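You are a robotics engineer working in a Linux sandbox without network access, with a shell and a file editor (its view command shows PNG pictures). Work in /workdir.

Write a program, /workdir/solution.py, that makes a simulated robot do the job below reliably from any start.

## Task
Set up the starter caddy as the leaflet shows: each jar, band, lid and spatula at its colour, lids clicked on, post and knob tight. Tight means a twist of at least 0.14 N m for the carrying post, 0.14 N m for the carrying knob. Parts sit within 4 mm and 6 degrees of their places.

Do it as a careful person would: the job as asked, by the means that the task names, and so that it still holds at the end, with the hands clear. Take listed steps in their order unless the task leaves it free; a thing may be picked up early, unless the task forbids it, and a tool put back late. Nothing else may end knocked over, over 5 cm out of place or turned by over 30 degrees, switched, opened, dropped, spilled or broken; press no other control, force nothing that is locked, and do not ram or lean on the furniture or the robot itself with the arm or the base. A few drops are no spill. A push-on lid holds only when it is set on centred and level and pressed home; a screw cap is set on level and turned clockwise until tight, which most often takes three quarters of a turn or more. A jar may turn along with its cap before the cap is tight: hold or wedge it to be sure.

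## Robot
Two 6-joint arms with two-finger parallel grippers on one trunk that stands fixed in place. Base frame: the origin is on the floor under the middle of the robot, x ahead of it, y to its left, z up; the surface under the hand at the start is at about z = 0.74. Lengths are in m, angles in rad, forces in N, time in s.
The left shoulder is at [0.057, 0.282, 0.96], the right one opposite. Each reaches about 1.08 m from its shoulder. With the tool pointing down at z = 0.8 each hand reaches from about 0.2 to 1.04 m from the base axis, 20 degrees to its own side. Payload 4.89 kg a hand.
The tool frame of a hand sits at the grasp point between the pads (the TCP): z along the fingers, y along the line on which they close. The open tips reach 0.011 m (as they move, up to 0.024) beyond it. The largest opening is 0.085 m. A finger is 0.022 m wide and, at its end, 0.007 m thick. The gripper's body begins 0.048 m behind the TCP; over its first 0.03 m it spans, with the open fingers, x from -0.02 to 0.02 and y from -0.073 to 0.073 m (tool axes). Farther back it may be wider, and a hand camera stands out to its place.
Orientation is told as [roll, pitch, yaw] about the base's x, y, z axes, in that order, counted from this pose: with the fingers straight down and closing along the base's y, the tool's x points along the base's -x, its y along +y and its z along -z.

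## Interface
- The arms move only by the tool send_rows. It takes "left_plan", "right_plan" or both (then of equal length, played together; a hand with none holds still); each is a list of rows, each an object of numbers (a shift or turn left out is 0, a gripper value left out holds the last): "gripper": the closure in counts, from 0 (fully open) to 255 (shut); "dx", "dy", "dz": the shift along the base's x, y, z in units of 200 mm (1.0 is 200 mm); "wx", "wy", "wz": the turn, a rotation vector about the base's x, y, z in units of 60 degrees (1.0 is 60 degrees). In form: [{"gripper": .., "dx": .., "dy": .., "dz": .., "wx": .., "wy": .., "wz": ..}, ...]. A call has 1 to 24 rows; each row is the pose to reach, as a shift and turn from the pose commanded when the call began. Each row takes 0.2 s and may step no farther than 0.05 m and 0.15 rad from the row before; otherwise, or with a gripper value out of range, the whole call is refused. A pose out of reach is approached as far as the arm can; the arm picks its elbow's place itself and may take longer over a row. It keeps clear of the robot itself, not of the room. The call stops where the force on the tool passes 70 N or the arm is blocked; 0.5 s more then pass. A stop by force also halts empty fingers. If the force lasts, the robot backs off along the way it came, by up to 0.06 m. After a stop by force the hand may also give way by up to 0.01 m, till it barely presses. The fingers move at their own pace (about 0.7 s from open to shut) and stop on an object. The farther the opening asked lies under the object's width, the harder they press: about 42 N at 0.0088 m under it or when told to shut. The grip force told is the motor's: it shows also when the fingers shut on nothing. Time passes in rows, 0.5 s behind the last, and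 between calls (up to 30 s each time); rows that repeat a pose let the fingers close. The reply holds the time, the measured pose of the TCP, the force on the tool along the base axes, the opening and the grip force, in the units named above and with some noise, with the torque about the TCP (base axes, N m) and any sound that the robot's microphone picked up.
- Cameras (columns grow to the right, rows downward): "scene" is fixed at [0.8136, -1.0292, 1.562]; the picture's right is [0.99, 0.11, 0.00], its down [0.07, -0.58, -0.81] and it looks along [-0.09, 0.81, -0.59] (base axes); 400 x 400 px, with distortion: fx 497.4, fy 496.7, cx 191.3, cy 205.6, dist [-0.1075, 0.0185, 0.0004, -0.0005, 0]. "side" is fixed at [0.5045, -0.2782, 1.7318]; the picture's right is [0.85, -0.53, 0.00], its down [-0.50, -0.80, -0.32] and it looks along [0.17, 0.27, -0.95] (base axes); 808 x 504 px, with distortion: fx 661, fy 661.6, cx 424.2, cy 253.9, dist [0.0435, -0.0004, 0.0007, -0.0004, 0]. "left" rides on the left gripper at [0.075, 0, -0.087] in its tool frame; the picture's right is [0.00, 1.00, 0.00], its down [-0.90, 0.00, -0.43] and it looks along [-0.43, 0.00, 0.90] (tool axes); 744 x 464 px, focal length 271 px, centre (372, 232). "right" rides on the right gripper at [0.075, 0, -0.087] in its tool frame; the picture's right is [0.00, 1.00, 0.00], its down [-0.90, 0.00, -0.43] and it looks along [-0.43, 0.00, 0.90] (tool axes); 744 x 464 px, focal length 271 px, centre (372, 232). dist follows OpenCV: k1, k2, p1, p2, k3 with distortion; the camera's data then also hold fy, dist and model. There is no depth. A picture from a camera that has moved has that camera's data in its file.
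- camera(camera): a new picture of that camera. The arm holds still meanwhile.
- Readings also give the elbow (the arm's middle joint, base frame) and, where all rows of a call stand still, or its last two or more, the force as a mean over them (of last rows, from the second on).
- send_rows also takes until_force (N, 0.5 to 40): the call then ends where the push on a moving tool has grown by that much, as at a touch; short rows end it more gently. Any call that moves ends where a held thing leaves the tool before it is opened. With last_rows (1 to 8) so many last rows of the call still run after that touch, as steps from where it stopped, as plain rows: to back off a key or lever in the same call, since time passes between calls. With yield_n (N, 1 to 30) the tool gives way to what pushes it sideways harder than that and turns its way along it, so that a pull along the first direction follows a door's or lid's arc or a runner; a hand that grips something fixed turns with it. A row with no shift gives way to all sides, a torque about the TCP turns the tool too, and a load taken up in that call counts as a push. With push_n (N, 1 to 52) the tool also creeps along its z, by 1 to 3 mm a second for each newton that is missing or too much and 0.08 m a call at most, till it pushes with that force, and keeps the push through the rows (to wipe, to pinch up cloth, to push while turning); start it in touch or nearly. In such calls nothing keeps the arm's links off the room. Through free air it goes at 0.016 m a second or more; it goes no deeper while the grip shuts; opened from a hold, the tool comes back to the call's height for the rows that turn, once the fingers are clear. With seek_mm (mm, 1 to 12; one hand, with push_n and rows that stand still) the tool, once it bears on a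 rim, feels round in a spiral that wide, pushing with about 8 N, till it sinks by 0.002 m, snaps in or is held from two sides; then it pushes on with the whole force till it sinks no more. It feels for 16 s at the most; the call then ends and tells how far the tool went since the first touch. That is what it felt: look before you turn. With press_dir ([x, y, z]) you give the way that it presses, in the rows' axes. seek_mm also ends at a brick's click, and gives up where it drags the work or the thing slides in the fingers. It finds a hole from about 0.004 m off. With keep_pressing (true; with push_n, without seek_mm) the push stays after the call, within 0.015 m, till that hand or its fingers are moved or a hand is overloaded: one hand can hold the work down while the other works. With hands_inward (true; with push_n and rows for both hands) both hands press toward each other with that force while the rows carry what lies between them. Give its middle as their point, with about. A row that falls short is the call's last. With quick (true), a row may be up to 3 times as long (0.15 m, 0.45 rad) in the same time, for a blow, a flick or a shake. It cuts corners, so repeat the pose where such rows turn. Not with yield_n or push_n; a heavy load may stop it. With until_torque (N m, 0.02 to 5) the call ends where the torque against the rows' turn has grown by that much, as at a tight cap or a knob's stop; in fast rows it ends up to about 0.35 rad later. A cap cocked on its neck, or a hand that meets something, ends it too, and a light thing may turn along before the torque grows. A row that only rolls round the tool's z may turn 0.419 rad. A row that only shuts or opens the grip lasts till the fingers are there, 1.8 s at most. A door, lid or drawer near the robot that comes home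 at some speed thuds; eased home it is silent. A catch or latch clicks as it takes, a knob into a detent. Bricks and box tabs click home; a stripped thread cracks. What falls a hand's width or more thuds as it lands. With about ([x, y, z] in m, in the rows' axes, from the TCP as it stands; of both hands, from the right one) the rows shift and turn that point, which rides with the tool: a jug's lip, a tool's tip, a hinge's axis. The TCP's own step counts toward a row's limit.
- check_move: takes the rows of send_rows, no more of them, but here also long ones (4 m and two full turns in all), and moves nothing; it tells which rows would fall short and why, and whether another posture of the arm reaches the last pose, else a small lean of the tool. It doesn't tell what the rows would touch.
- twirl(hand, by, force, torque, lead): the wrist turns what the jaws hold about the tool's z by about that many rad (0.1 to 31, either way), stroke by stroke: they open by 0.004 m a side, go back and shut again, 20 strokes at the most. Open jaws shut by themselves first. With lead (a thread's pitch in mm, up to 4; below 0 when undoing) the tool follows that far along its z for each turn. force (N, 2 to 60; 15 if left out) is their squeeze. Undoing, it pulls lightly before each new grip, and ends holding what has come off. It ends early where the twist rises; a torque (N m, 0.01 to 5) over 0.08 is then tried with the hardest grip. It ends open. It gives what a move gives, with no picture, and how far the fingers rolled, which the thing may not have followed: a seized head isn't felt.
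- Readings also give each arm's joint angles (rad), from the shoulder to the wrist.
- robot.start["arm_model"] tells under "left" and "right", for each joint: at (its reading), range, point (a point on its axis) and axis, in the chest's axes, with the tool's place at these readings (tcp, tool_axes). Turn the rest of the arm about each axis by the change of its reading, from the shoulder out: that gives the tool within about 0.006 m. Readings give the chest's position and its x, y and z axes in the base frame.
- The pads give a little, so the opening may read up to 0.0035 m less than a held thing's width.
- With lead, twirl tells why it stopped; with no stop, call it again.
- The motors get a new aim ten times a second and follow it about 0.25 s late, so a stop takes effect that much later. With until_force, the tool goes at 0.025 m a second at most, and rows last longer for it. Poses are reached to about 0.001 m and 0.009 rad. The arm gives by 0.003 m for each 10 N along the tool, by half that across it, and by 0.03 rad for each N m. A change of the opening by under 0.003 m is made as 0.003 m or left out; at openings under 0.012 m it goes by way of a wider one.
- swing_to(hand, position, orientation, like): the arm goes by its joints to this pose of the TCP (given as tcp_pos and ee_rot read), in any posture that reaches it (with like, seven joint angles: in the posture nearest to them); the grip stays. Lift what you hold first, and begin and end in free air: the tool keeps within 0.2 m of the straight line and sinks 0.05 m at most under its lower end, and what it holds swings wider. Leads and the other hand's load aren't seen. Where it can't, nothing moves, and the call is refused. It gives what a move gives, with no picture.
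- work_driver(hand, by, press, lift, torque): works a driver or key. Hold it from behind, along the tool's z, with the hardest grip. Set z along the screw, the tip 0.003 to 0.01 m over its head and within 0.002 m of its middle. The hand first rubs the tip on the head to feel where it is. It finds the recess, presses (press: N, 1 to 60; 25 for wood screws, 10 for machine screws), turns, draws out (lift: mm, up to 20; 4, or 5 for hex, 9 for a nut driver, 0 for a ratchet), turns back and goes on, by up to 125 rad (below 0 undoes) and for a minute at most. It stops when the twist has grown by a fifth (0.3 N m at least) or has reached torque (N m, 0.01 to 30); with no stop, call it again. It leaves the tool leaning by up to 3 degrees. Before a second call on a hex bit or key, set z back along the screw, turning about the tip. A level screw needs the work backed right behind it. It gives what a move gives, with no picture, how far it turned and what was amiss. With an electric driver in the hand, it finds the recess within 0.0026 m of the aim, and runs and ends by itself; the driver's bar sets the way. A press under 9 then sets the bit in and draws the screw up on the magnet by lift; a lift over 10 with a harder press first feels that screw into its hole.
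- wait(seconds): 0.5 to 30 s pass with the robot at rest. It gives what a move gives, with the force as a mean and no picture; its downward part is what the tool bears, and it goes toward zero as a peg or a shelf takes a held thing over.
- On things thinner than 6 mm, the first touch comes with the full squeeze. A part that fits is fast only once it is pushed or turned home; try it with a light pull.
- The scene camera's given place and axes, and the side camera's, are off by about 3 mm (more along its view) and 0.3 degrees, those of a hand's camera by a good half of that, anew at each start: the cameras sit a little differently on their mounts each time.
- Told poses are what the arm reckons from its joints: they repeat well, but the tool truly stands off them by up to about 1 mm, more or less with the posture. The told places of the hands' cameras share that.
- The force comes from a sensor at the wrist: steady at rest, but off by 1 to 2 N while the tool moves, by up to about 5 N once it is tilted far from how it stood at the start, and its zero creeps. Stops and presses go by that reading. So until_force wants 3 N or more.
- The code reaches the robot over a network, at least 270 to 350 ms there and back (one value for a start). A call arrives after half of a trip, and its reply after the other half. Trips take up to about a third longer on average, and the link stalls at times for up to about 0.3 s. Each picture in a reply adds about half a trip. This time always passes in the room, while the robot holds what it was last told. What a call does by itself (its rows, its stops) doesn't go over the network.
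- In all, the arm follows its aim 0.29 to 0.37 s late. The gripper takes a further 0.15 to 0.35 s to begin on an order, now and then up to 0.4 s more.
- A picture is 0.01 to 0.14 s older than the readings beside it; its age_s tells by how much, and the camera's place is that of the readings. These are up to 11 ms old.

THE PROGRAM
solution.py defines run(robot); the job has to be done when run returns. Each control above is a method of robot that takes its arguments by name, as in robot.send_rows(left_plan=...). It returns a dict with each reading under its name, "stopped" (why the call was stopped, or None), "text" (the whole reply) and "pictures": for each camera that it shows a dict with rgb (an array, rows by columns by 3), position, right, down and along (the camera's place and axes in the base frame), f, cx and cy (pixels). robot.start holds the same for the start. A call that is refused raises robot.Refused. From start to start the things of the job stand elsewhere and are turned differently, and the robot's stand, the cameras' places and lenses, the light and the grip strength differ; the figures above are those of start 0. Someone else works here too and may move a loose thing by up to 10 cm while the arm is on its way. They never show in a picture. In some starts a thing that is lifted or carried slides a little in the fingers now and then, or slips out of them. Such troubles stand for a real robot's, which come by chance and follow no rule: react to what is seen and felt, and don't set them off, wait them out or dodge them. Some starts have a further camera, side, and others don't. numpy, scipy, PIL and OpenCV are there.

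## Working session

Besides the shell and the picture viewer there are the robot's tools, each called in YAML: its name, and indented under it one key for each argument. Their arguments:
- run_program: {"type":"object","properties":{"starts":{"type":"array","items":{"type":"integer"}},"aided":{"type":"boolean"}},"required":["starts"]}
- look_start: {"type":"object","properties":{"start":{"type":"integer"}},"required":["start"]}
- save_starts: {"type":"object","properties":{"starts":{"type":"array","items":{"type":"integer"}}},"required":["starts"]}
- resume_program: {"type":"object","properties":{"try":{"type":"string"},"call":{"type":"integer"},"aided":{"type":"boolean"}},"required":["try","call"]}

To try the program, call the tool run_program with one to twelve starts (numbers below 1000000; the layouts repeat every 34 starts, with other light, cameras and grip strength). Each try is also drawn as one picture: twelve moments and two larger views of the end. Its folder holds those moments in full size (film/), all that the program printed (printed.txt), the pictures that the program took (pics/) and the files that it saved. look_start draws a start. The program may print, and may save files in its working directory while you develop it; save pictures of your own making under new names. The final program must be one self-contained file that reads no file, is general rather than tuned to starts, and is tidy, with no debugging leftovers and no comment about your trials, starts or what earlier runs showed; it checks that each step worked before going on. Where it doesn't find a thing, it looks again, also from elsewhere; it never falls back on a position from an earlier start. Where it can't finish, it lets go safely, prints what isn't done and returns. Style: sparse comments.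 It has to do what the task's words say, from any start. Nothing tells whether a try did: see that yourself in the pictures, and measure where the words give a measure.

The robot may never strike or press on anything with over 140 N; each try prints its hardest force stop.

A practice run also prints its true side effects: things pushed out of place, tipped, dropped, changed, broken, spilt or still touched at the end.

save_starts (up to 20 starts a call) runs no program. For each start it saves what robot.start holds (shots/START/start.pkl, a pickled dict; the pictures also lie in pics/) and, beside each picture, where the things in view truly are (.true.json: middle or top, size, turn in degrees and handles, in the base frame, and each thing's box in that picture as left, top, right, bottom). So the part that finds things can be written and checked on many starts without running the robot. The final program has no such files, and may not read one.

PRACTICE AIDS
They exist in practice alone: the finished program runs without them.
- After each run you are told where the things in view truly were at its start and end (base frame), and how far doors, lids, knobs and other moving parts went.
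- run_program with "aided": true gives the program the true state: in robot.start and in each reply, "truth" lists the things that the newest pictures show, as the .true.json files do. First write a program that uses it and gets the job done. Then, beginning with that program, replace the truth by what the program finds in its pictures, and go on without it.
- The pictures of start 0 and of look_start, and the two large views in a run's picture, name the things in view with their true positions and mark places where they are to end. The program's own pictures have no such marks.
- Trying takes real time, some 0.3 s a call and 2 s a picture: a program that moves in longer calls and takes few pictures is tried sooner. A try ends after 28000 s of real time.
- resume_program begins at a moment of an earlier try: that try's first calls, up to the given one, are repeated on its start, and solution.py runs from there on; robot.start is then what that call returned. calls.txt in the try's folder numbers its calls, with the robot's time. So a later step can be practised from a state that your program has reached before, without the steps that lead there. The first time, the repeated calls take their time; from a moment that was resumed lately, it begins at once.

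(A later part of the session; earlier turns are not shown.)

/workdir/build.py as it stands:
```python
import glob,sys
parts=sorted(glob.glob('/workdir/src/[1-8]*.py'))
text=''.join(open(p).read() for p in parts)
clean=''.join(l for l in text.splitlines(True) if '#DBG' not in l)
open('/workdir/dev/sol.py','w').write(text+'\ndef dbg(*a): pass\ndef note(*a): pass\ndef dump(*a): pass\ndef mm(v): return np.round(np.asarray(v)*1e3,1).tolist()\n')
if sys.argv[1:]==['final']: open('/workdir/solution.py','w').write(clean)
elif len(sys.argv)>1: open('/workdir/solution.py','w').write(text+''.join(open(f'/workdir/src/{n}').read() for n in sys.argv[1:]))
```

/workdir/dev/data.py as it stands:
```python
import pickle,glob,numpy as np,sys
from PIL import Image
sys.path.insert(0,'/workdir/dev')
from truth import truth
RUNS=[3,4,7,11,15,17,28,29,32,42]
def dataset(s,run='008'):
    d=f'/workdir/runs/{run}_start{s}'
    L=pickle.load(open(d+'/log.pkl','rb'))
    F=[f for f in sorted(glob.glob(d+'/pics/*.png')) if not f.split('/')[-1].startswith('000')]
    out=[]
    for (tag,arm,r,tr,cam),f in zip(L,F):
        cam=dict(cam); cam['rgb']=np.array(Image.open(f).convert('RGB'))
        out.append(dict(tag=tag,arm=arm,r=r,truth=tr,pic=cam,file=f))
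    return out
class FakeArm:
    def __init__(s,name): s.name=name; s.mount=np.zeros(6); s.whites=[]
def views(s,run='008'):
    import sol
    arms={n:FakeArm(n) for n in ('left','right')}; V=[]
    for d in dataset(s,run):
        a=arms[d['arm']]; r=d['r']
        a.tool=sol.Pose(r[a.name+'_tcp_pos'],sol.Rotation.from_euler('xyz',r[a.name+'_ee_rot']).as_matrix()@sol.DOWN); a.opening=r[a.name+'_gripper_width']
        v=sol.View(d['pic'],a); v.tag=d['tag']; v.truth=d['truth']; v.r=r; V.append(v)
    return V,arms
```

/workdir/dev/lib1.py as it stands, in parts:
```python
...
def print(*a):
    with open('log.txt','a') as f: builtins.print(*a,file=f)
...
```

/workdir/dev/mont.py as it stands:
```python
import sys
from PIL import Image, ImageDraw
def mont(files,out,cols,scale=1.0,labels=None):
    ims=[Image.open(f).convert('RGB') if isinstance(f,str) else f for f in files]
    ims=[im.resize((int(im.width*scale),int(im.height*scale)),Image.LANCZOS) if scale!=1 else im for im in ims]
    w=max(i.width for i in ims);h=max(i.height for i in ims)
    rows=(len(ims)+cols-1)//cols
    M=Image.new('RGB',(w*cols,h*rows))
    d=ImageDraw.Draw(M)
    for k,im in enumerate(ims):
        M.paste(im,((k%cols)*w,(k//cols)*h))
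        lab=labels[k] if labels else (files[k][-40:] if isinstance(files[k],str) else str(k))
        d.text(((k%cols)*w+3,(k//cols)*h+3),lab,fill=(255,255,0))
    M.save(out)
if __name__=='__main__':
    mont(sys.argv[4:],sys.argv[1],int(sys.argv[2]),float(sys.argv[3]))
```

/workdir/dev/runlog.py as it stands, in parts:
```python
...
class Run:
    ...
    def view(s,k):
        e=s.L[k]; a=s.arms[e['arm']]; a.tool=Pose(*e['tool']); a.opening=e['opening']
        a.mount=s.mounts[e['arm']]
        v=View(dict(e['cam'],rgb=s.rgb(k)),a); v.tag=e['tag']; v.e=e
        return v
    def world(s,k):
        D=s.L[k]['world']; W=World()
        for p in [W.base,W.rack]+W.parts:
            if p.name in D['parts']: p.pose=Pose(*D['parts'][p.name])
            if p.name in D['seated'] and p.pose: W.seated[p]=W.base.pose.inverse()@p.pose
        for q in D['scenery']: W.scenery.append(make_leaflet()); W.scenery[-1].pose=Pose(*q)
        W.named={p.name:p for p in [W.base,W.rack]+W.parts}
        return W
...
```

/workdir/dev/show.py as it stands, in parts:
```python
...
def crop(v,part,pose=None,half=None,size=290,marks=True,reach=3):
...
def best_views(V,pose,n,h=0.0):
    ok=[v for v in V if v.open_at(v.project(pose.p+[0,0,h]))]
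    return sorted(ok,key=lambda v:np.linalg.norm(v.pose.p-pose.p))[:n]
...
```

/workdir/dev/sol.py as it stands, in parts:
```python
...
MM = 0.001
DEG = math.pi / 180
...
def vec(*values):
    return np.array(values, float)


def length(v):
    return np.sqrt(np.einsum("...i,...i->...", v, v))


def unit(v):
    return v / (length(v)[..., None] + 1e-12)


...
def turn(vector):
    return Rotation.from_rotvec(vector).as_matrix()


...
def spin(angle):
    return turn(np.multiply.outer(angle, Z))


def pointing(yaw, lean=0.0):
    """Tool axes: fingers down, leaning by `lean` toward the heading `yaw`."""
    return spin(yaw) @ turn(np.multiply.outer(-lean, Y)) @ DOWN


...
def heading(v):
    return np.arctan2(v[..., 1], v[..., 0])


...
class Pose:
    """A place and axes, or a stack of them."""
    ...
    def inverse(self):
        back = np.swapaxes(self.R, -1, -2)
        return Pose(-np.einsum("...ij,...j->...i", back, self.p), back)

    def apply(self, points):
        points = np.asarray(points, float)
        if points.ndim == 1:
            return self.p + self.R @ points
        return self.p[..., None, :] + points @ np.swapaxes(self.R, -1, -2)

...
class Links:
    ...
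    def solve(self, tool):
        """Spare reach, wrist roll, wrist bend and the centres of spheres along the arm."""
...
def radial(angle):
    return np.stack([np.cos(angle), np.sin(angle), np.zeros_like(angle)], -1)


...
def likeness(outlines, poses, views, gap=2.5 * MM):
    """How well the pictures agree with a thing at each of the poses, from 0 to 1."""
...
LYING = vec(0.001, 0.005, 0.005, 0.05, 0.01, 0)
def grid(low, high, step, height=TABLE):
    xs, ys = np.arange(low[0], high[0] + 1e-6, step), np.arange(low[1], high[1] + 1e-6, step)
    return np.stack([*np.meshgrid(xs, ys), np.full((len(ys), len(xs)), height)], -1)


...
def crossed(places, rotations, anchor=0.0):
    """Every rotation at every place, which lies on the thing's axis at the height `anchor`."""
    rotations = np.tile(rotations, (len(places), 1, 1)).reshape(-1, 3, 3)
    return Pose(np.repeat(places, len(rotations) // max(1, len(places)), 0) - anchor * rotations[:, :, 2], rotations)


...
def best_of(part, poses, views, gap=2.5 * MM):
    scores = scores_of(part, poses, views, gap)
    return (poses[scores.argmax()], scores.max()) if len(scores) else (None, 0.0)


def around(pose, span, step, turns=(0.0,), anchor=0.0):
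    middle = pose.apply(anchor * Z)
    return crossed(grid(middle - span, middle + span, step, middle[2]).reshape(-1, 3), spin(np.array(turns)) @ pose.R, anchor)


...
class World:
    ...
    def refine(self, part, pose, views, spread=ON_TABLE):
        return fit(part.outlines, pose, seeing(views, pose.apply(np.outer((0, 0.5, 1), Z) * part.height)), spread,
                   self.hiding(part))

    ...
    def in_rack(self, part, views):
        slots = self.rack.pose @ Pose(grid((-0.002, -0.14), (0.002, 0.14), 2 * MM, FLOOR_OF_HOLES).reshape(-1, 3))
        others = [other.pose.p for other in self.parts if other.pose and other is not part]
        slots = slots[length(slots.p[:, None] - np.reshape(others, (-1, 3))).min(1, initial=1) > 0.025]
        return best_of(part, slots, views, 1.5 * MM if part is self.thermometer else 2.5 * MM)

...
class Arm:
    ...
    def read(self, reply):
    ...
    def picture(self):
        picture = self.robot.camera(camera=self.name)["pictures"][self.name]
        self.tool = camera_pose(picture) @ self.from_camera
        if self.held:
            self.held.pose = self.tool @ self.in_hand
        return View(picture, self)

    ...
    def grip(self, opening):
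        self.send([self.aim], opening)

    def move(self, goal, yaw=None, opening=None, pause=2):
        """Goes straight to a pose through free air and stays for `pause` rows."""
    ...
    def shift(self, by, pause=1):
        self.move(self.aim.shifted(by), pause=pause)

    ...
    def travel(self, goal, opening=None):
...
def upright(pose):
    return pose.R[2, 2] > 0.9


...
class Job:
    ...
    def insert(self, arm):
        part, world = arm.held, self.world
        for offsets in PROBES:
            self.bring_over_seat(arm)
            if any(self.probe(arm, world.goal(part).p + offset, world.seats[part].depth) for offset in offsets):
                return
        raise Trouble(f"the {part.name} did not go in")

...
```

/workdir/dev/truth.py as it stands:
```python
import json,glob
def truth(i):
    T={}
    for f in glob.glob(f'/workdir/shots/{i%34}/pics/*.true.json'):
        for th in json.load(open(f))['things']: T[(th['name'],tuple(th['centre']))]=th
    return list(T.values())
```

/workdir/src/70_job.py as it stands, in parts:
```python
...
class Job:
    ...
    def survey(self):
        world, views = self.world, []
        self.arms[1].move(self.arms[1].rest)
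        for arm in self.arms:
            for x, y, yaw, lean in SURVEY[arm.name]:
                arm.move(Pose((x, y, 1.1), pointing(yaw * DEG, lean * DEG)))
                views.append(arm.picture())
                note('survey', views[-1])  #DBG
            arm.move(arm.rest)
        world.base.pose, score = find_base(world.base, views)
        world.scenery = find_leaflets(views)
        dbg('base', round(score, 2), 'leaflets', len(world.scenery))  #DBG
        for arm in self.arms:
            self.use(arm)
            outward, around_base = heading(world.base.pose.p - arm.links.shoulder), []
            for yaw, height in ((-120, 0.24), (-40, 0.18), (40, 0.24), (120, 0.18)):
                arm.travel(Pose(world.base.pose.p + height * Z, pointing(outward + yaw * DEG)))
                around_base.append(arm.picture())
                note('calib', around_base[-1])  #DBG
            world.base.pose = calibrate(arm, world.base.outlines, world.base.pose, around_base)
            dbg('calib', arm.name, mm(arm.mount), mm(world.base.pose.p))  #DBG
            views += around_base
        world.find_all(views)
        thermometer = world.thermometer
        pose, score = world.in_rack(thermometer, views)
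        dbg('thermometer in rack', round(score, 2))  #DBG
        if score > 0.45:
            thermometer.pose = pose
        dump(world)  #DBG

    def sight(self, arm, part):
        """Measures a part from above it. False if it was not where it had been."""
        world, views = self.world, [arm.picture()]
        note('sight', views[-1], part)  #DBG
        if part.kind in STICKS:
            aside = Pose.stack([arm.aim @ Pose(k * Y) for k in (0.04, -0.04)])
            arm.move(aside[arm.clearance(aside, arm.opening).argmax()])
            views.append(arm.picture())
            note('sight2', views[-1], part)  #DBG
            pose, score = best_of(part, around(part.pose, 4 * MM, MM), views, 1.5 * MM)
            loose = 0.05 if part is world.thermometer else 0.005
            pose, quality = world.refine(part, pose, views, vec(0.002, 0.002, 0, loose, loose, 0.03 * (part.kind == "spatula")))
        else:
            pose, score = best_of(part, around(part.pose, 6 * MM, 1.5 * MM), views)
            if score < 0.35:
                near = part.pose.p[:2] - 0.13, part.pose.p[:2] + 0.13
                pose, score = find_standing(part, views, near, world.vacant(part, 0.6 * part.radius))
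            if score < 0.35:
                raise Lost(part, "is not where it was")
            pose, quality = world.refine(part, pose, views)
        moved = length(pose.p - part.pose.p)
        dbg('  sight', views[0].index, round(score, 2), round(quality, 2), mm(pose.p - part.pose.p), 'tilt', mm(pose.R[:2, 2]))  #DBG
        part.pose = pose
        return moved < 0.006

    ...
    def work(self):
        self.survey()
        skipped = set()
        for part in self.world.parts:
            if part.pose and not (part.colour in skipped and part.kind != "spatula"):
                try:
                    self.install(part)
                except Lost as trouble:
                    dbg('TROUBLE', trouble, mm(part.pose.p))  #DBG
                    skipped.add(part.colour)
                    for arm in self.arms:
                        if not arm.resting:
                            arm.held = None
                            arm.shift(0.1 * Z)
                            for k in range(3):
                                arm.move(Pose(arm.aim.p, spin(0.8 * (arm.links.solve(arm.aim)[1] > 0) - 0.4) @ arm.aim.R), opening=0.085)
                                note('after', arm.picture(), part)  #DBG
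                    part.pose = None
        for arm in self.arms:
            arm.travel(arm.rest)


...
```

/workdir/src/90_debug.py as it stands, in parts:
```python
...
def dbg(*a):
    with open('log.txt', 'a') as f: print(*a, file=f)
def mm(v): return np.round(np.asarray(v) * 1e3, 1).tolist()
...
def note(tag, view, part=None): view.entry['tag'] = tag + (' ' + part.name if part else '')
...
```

```bash
cd /workdir && cat > /tmp/t3.py <<'E'
import sys;sys.path.insert(0,'/workdir/dev')
from truth import *
from sol import *
for s in range(34):
    T=truth(s); t=[t for t in T if 'thermo' in t['name']]
    if not t: print(s,'none'); continue
    t=t[0]; sp=np.array([x['centre'] for x in T if 'spatula' in x['name']]); b=[x for x in T if 'base' in x['name']][0]
    y=[x for x in T if 'spatula' in x['name']][0]['yaw']
    al=unit(sp[np.argmax(length(sp-sp[0]))]-sp[0]); n=np.cross(al,Z); 
    if (sp.mean(0)-b['centre'])@n<0: n=-n
    c=np.array(t['centre']); ax=spin((t['yaw']-90)*DEG)@turn(t['tilt']*DEG*Y)@Z
    dial=c+0.05*ax; tip=c-0.055*ax
    sh=[vec(0.057,0.282,0),vec(0.057,-0.282,0)]
    d=lambda p:min(length((p-q)[:2]) for q in sh)
    out=unit((c-min(sh,key=lambda q:length((c-q)[:2])))*(1,1,0))
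    print(s,'tilt',t['tilt'],c[:2],'rackoff dial %.3f tip %.3f'%((dial-sp.mean(0))@n,(tip-sp.mean(0))@n),'reach dial %.2f tip %.2f'%(d(dial),d(tip)),'axis·out %.2f'%(ax@out))
E
python /tmp/t3.py; ls shots/3/pics; python - <<'E'
import sys;sys.path.insert(0,'/workdir/dev')
from mont import mont
from PIL import Image
import glob
ims=[]
for s in (3,5,8,15,18,19,25,27,33):
    f=glob.glob(f'/workdir/shots/{s}/pics/*scene.png')[0]; ims.append(Image.open(f).convert('RGB').resize((480,480)))
mont(ims,'/tmp/a.png',3)
E
```

```text
0 tilt 81 [ 0.753 -0.312] rackoff dial -0.044 tip 0.055 reach dial 0.67 tip 0.72 axis·out -0.47
1 tilt 81 [ 0.764 -0.209] rackoff dial -0.061 tip 0.042 reach dial 0.67 tip 0.75 axis·out -0.74
2 tilt 3 [ 0.872 -0.189] rackoff dial -0.002 tip -0.002 reach dial 0.82 tip 0.82 axis·out -0.04
3 tilt 81 [ 1.035 -0.125] rackoff dial 0.090 tip 0.048 reach dial 1.04 tip 0.94 axis·out 0.97
4 tilt 81 [0.8   0.075] rackoff dial -0.206 tip -0.298 reach dial 0.80 tip 0.75 axis·out 0.49
5 tilt 81 [ 1.037 -0.007] rackoff dial -0.048 tip 0.019 reach dial 0.97 tip 1.07 axis·out -0.96
6 tilt 3 [ 0.825 -0.247] rackoff dial -0.002 tip -0.003 reach dial 0.77 tip 0.77 axis·out -0.05
7 tilt 81 [ 0.695 -0.197] rackoff dial -0.061 tip 0.040 reach dial 0.61 tip 0.69 axis·out -0.78
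8 tilt 81 [ 1.028 -0.04 ] rackoff dial 0.071 tip -0.032 reach dial 1.03 tip 0.97 axis·out 0.54
9 tilt 3 [ 0.913 -0.109] rackoff dial -0.002 tip -0.002 reach dial 0.87 tip 0.88 axis·out -0.04
10 tilt 3 [ 0.899 -0.098] rackoff dial -0.002 tip -0.002 reach dial 0.86 tip 0.86 axis·out -0.05
11 tilt 81 [ 0.938 -0.029] rackoff dial -0.272 tip -0.173 reach dial 0.93 tip 0.89 axis·out 0.52
12 tilt 3 [ 0.814 -0.264] rackoff dial -0.002 tip -0.002 reach dial 0.75 tip 0.76 axis·out -0.05
13 tilt 3 [ 0.931 -0.097] rackoff dial -0.002 tip -0.002 reach dial 0.89 tip 0.90 axis·out -0.04
14 tilt 81 [ 0.616 -0.016] rackoff dial -0.252 tip -0.149 reach dial 0.59 tip 0.63 axis·out -0.23
15 tilt 81 [ 1.038 -0.035] rackoff dial 0.051 tip -0.007 reach dial 0.99 tip 1.02 axis·out -0.36
16 tilt 81 [ 0.808 -0.265] rackoff dial 0.016 tip 0.043 reach dial 0.71 tip 0.80 axis·out -0.90
17 tilt 81 [0.837 0.199] rackoff dial -0.217 tip -0.185 reach dial 0.80 tip 0.76 axis·out 0.38
18 tilt 81 [ 1.005 -0.154] rackoff dial 0.118 tip 0.017 reach dial 0.98 tip 0.93 axis·out 0.42
19 tilt 81 [ 0.993 -0.089] rackoff dial 0.040 tip -0.042 reach dial 1.00 tip 0.90 axis·out 0.94
20 tilt 3 [ 0.89  -0.106] rackoff dial -0.002 tip -0.002 reach dial 0.85 tip 0.85 axis·out -0.05
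21 tilt 3 [ 0.907 -0.13 ] rackoff dial -0.002 tip -0.002 reach dial 0.86 tip 0.87 axis·out -0.04
22 tilt 81 [ 0.543 -0.147] rackoff dial -0.289 tip -0.227 reach dial 0.46 tip 0.56 axis·out -0.97
23 tilt 3 [ 0.874 -0.19 ] rackoff dial -0.002 tip -0.002 reach dial 0.82 tip 0.82 axis·out -0.04
24 tilt 81 [ 0.56  -0.012] rackoff dial -0.201 tip -0.284 reach dial 0.56 tip 0.55 axis·out -0.29
25 tilt 81 [ 0.996 -0.043] rackoff dial 0.058 tip -0.042 reach dial 1.00 tip 0.93 axis·out 0.64
26 tilt 81 [ 0.724 -0.272] rackoff dial -0.107 tip -0.007 reach dial 0.64 tip 0.70 axis·out -0.48
27 tilt 81 [1.014 0.088] rackoff dial -0.058 tip 0.041 reach dial 0.93 tip 1.03 axis·out -0.92
28 tilt 87 [0.827 0.064] rackoff dial -0.184 tip -0.092 reach dial 0.75 tip 0.86 axis·out -1.00
29 tilt 3 [ 0.818 -0.334] rackoff dial -0.002 tip -0.002 reach dial 0.76 tip 0.77 axis·out -0.05
30 tilt 3 [ 0.851 -0.187] rackoff dial -0.003 tip -0.003 reach dial 0.80 tip 0.80 axis·out -0.04
31 tilt 81 [ 0.707 -0.307] rackoff dial 0.000 tip -0.103 reach dial 0.69 tip 0.61 axis·out 0.74
32 tilt 81 [ 0.721 -0.193] rackoff dial -0.072 tip -0.068 reach dial 0.62 tip 0.72 axis·out -0.98
33 tilt 81 [ 0.998 -0.004] rackoff dial -0.092 tip 0.011 reach dial 0.94 tip 1.02 axis·out -0.60
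000_left.json
000_left.png
000_left.true.json
000_right.json
000_right.png
000_right.true.json
000_scene.json
000_scene.png
000_scene.true.json
000_side.json
000_side.png
000_side.true.json
```

View /tmp/a.png

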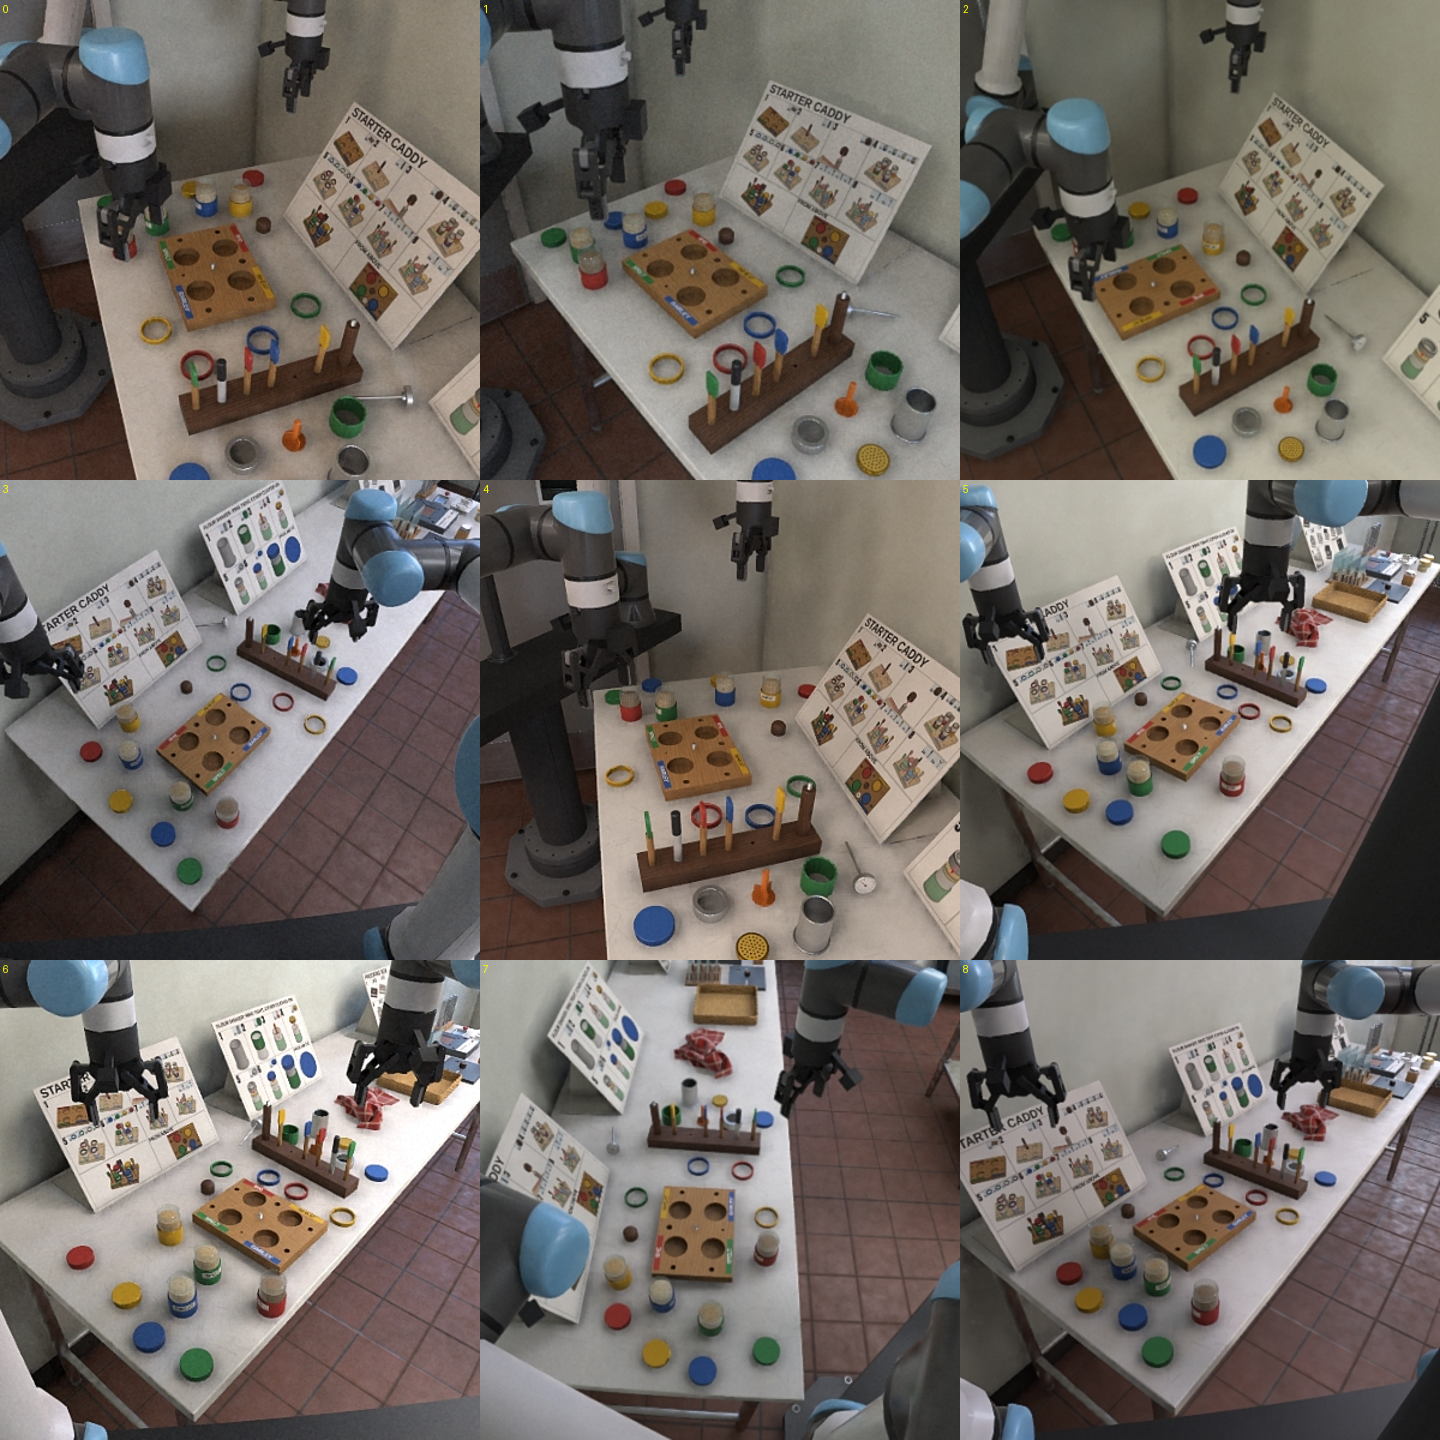

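```bash
cd /workdir && cat > /tmp/t4.py <<'E'
import sys;sys.path.insert(0,'/workdir/dev')
from runlog import *
ims=[]
for name in ('012_start2','012_start6','012_start12'):
  r=Run(name); W=r.world(14); V=[r.view(k) for k in range(14)]
  th=W.thermometer; th.pose=None
  pose,sc=W.in_rack(th,V)
  print(name,sc,W.rack.pose.inverse().apply(pose.p))
  tilts=turn(grid((-.06,-.06),(.06,.06),.015,0).reshape(-1,3))
  p2,s2=best_of(th,crossed(grid(pose.p-.003,pose.p+.003,.001,pose.p[2]+.026).reshape(-1,3),tilts,.026),V,1.5*MM)
  print(s2,W.rack.pose.inverse().apply(p2.apply(.026*Z)),p2.R[:,2],[round(float(likeness([o],Pose([p2.p],[p2.R]),V,1.5*MM)[0]),2) for o in th.outlines])
  for v in best_views(V,p2,4,0.05): ims.append(crop(v,th,p2,size=300))
mont(ims,'/tmp/a.png',4)
E
python /tmp/t4.py
```

```text
012_start2 0.624690276371231 [-0.002  0.036  0.006]/workdir/dev/sol.py:423: RuntimeWarning: invalid value encountered in scalar divide
  return np.exp(score / sum(outline.weight for outline in outlines))
Traceback (most recent call last):
  File "/tmp/t4.py", line 11, in <module>
    print(s2,W.rack.pose.inverse().apply(p2.apply(.026*Z)),p2.R[:,2],[round(float(likeness([o],Pose([p2.p],[p2.R]),V,1.5*MM)[0]),2) for o in th.outlines])
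                                                                                  ~~~~~~~~~~~~~~~~~~~~~~~~~~~~~~~~~~~~~~~~~~^^^
IndexError: invalid index to scalar variable.
```

View /tmp/a.png

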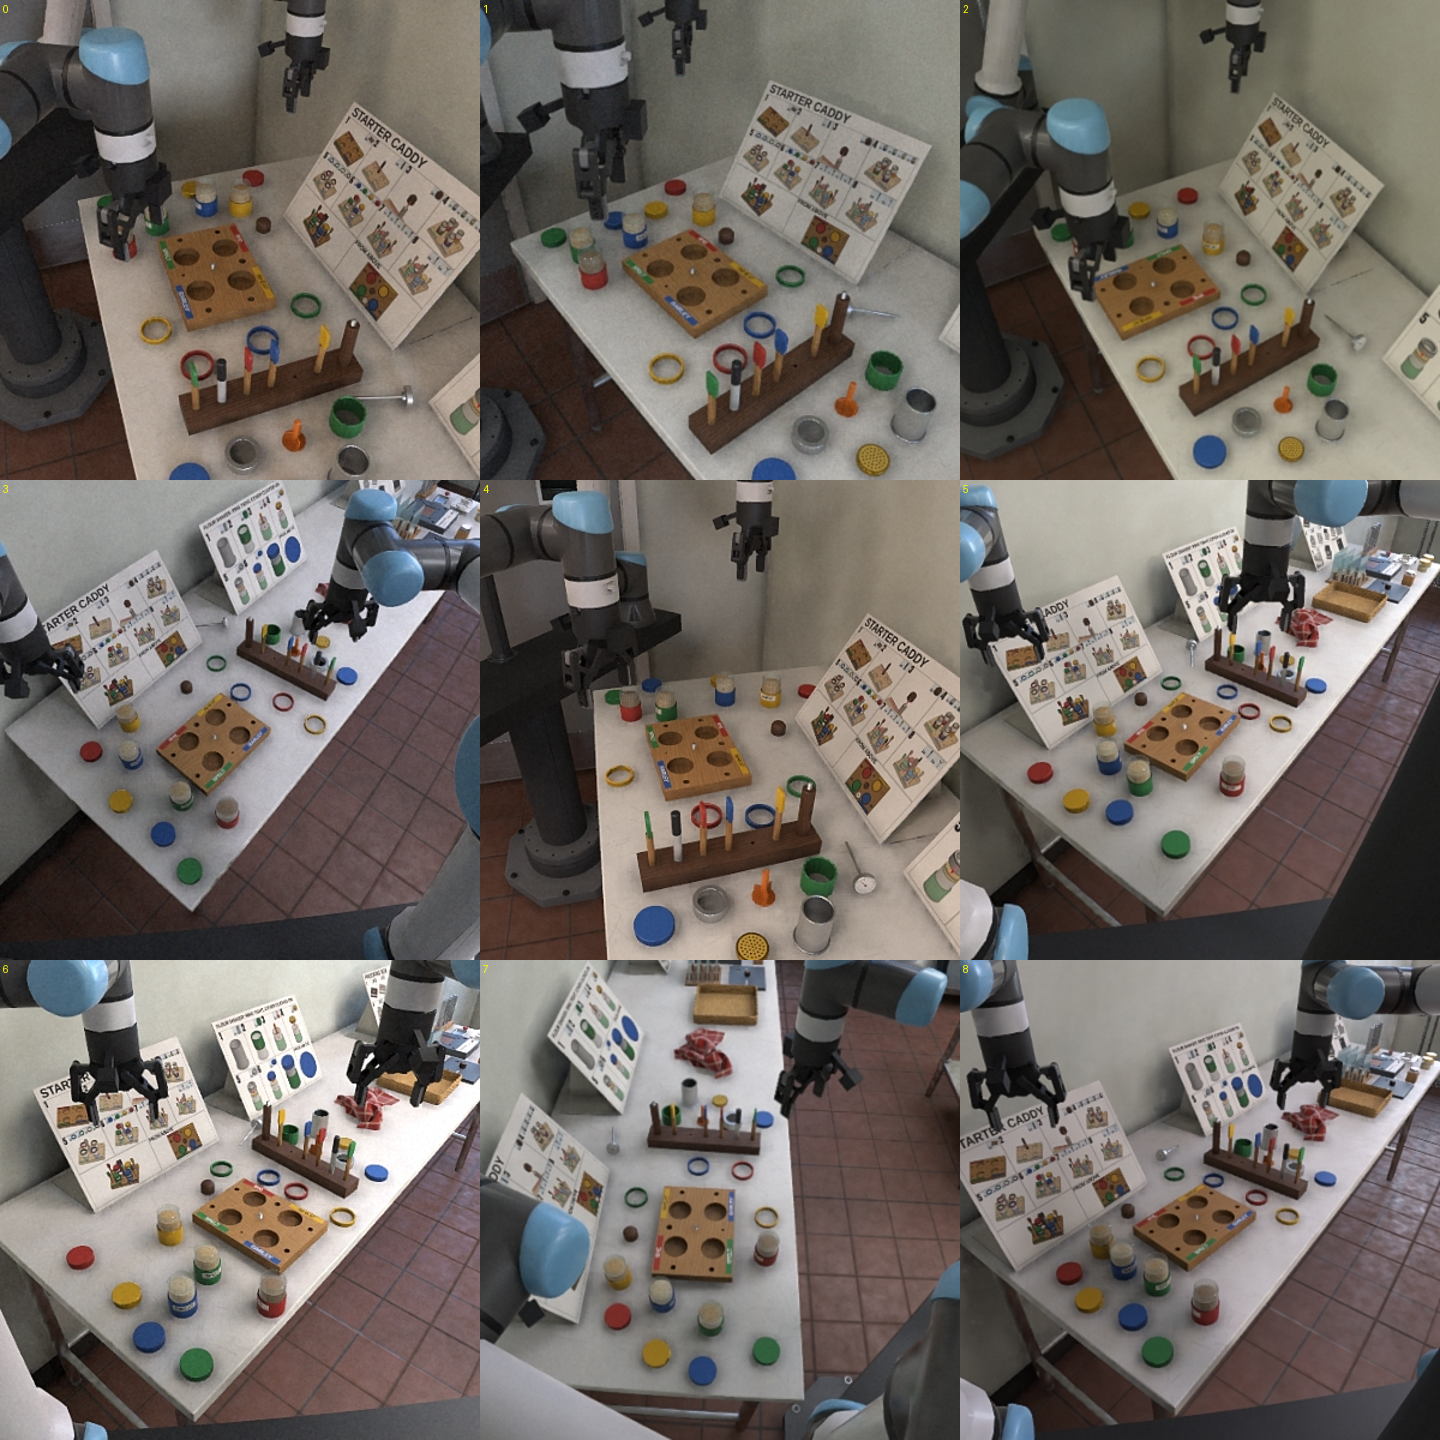

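```bash
cd /workdir && sed -i 's/for o in th.outlines\])/for o in th.outlines if o.weight])/' /tmp/t4.py && rm /tmp/a.png && python /tmp/t4.py
```

```text
012_start2 0.624690276371231 [-0.002  0.036  0.006]
0.6442527794149705 [0.00148536 0.03507681 0.032     ] [-0.02997751  0.05995501  0.99775084] [0.9, 0.62, 0.4, 0.98, 0.32]
012_start6 0.3767158305717906 [-0.002  0.038  0.006]
0.435621655659415 [0.00101127 0.03703447 0.032     ] [0.01499044 0.05996176 0.99808811] [0.75, 0.62, 0.16, 0.99, 0.08]
012_start12 0.4549182558807163 [-0.002  0.036  0.006]
0.4933615381196445 [-2.48478189e-07  3.60315254e-02  3.20000000e-02] [0.01499044 0.05996176 0.99808811] [0.77, 0.65, 0.21, 0.98, 0.13]
```

View /tmp/a.png

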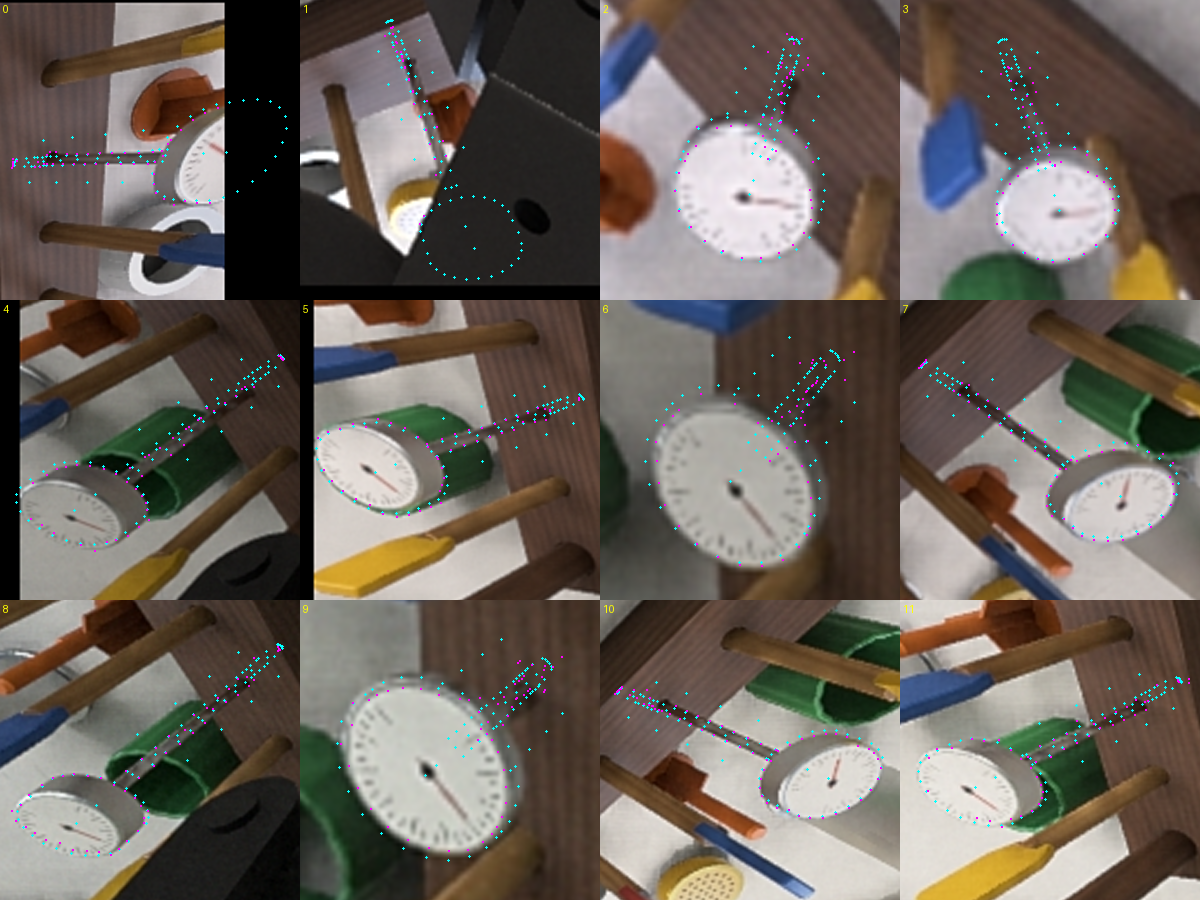

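```bash
cd /workdir && python - <<'E'
p='src/70_job.py'; s=open(p).read()
s=s.replace("""        pose, score = world.in_rack(thermometer, views)
        dbg('thermometer in rack', round(score, 2))  #DBG
        if score > 0.45:
            thermometer.pose = pose
""","""        t = [t for v in views for t in v.entry['truth'] if 'thermo' in t['name']][-1]
        R = spin((t['yaw'] - 90) * DEG) @ turn(t['tilt'] * DEG * Y)
        thermometer.pose = Pose(np.array(t['centre']) - 0.055 * R[:, 2], R) if t['tilt'] > 45 else Pose([*t['centre'][:2], 0.746])
""")
s=s.replace("""            pose, score = best_of(part, around(part.pose, 4 * MM, MM), views, 1.5 * MM)
            loose = 0.05 if part is world.thermometer else 0.005
            pose, quality = world.refine(part, pose, views, vec(0.002, 0.002, 0, loose, loose, 0.03 * (part.kind == "spatula")))
""","""            pose, score = best_of(part, around(part.pose, 4 * MM, MM), views, 1.5 * MM)
            loose = 0.05 if part is world.thermometer else 0.005
            spread = vec(0.002, 0.002, 0, loose, loose, 0.03 * (part.kind == "spatula")) if upright(part.pose) else LYING
            pose, quality = max((world.refine(part, start, views, spread) for start in (part.pose, pose)), key=lambda row: row[1])
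""")
s=s.replace("""                except Lost as trouble:
                    dbg('TROUBLE', trouble, mm(part.pose.p))  #DBG
                    skipped.add(part.colour)
                    for arm in self.arms:
                        if not arm.resting:
                            arm.held = None
                            arm.shift(0.1 * Z)
                            for k in range(3):
                                arm.move(Pose(arm.aim.p, spin(0.8 * (arm.links.solve(arm.aim)[1] > 0) - 0.4) @ arm.aim.R), opening=0.085)
                                note('after', arm.picture(), part)  #DBG
                    part.pose = None
""","""                except Trouble as trouble:
                    dbg('TROUBLE', trouble, mm(part.pose.p))  #DBG
                    skipped.add(part.colour or part.name)
                    spot, part.pose = part.pose.p * (1, 1, 0) + 0.98 * Z, None
                    world.seated.pop(part, None)
                    for arm in self.arms:
                        if not arm.resting:
                            if arm.held:
                                arm.held = None
                                arm.grip(min(0.085, arm.opening + 0.015))
                            outward = heading(spot - arm.links.shoulder)
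                            spot = spot - radial(outward) * max(0, length((spot - arm.links.shoulder)[:2]) - 0.78)
                            for yaw in (-100, 0, 100):
                                try:
                                    arm.travel(Pose(spot, pointing(outward + yaw * DEG)))
                                except Trouble as second:
                                    dbg('TROUBLE2', second)  #DBG
                                    arm.move(Pose(arm.aim.p * (0.95, 1, 1) + 0.05 * Z, arm.aim.R))
                                arm.grip(0.085)
                                note('after', arm.picture(), part)  #DBG
""")
s=s.replace('if part.pose and not (part.colour in skipped and part.kind != "spatula"):','if part.pose and not (part.colour in skipped and part.kind != "spatula") and not (part.kind == "knob" and "post" in skipped):')
open(p,'w').write(s)
E
python build.py 90_debug.py && python build.py
```

```text
(no output)
```

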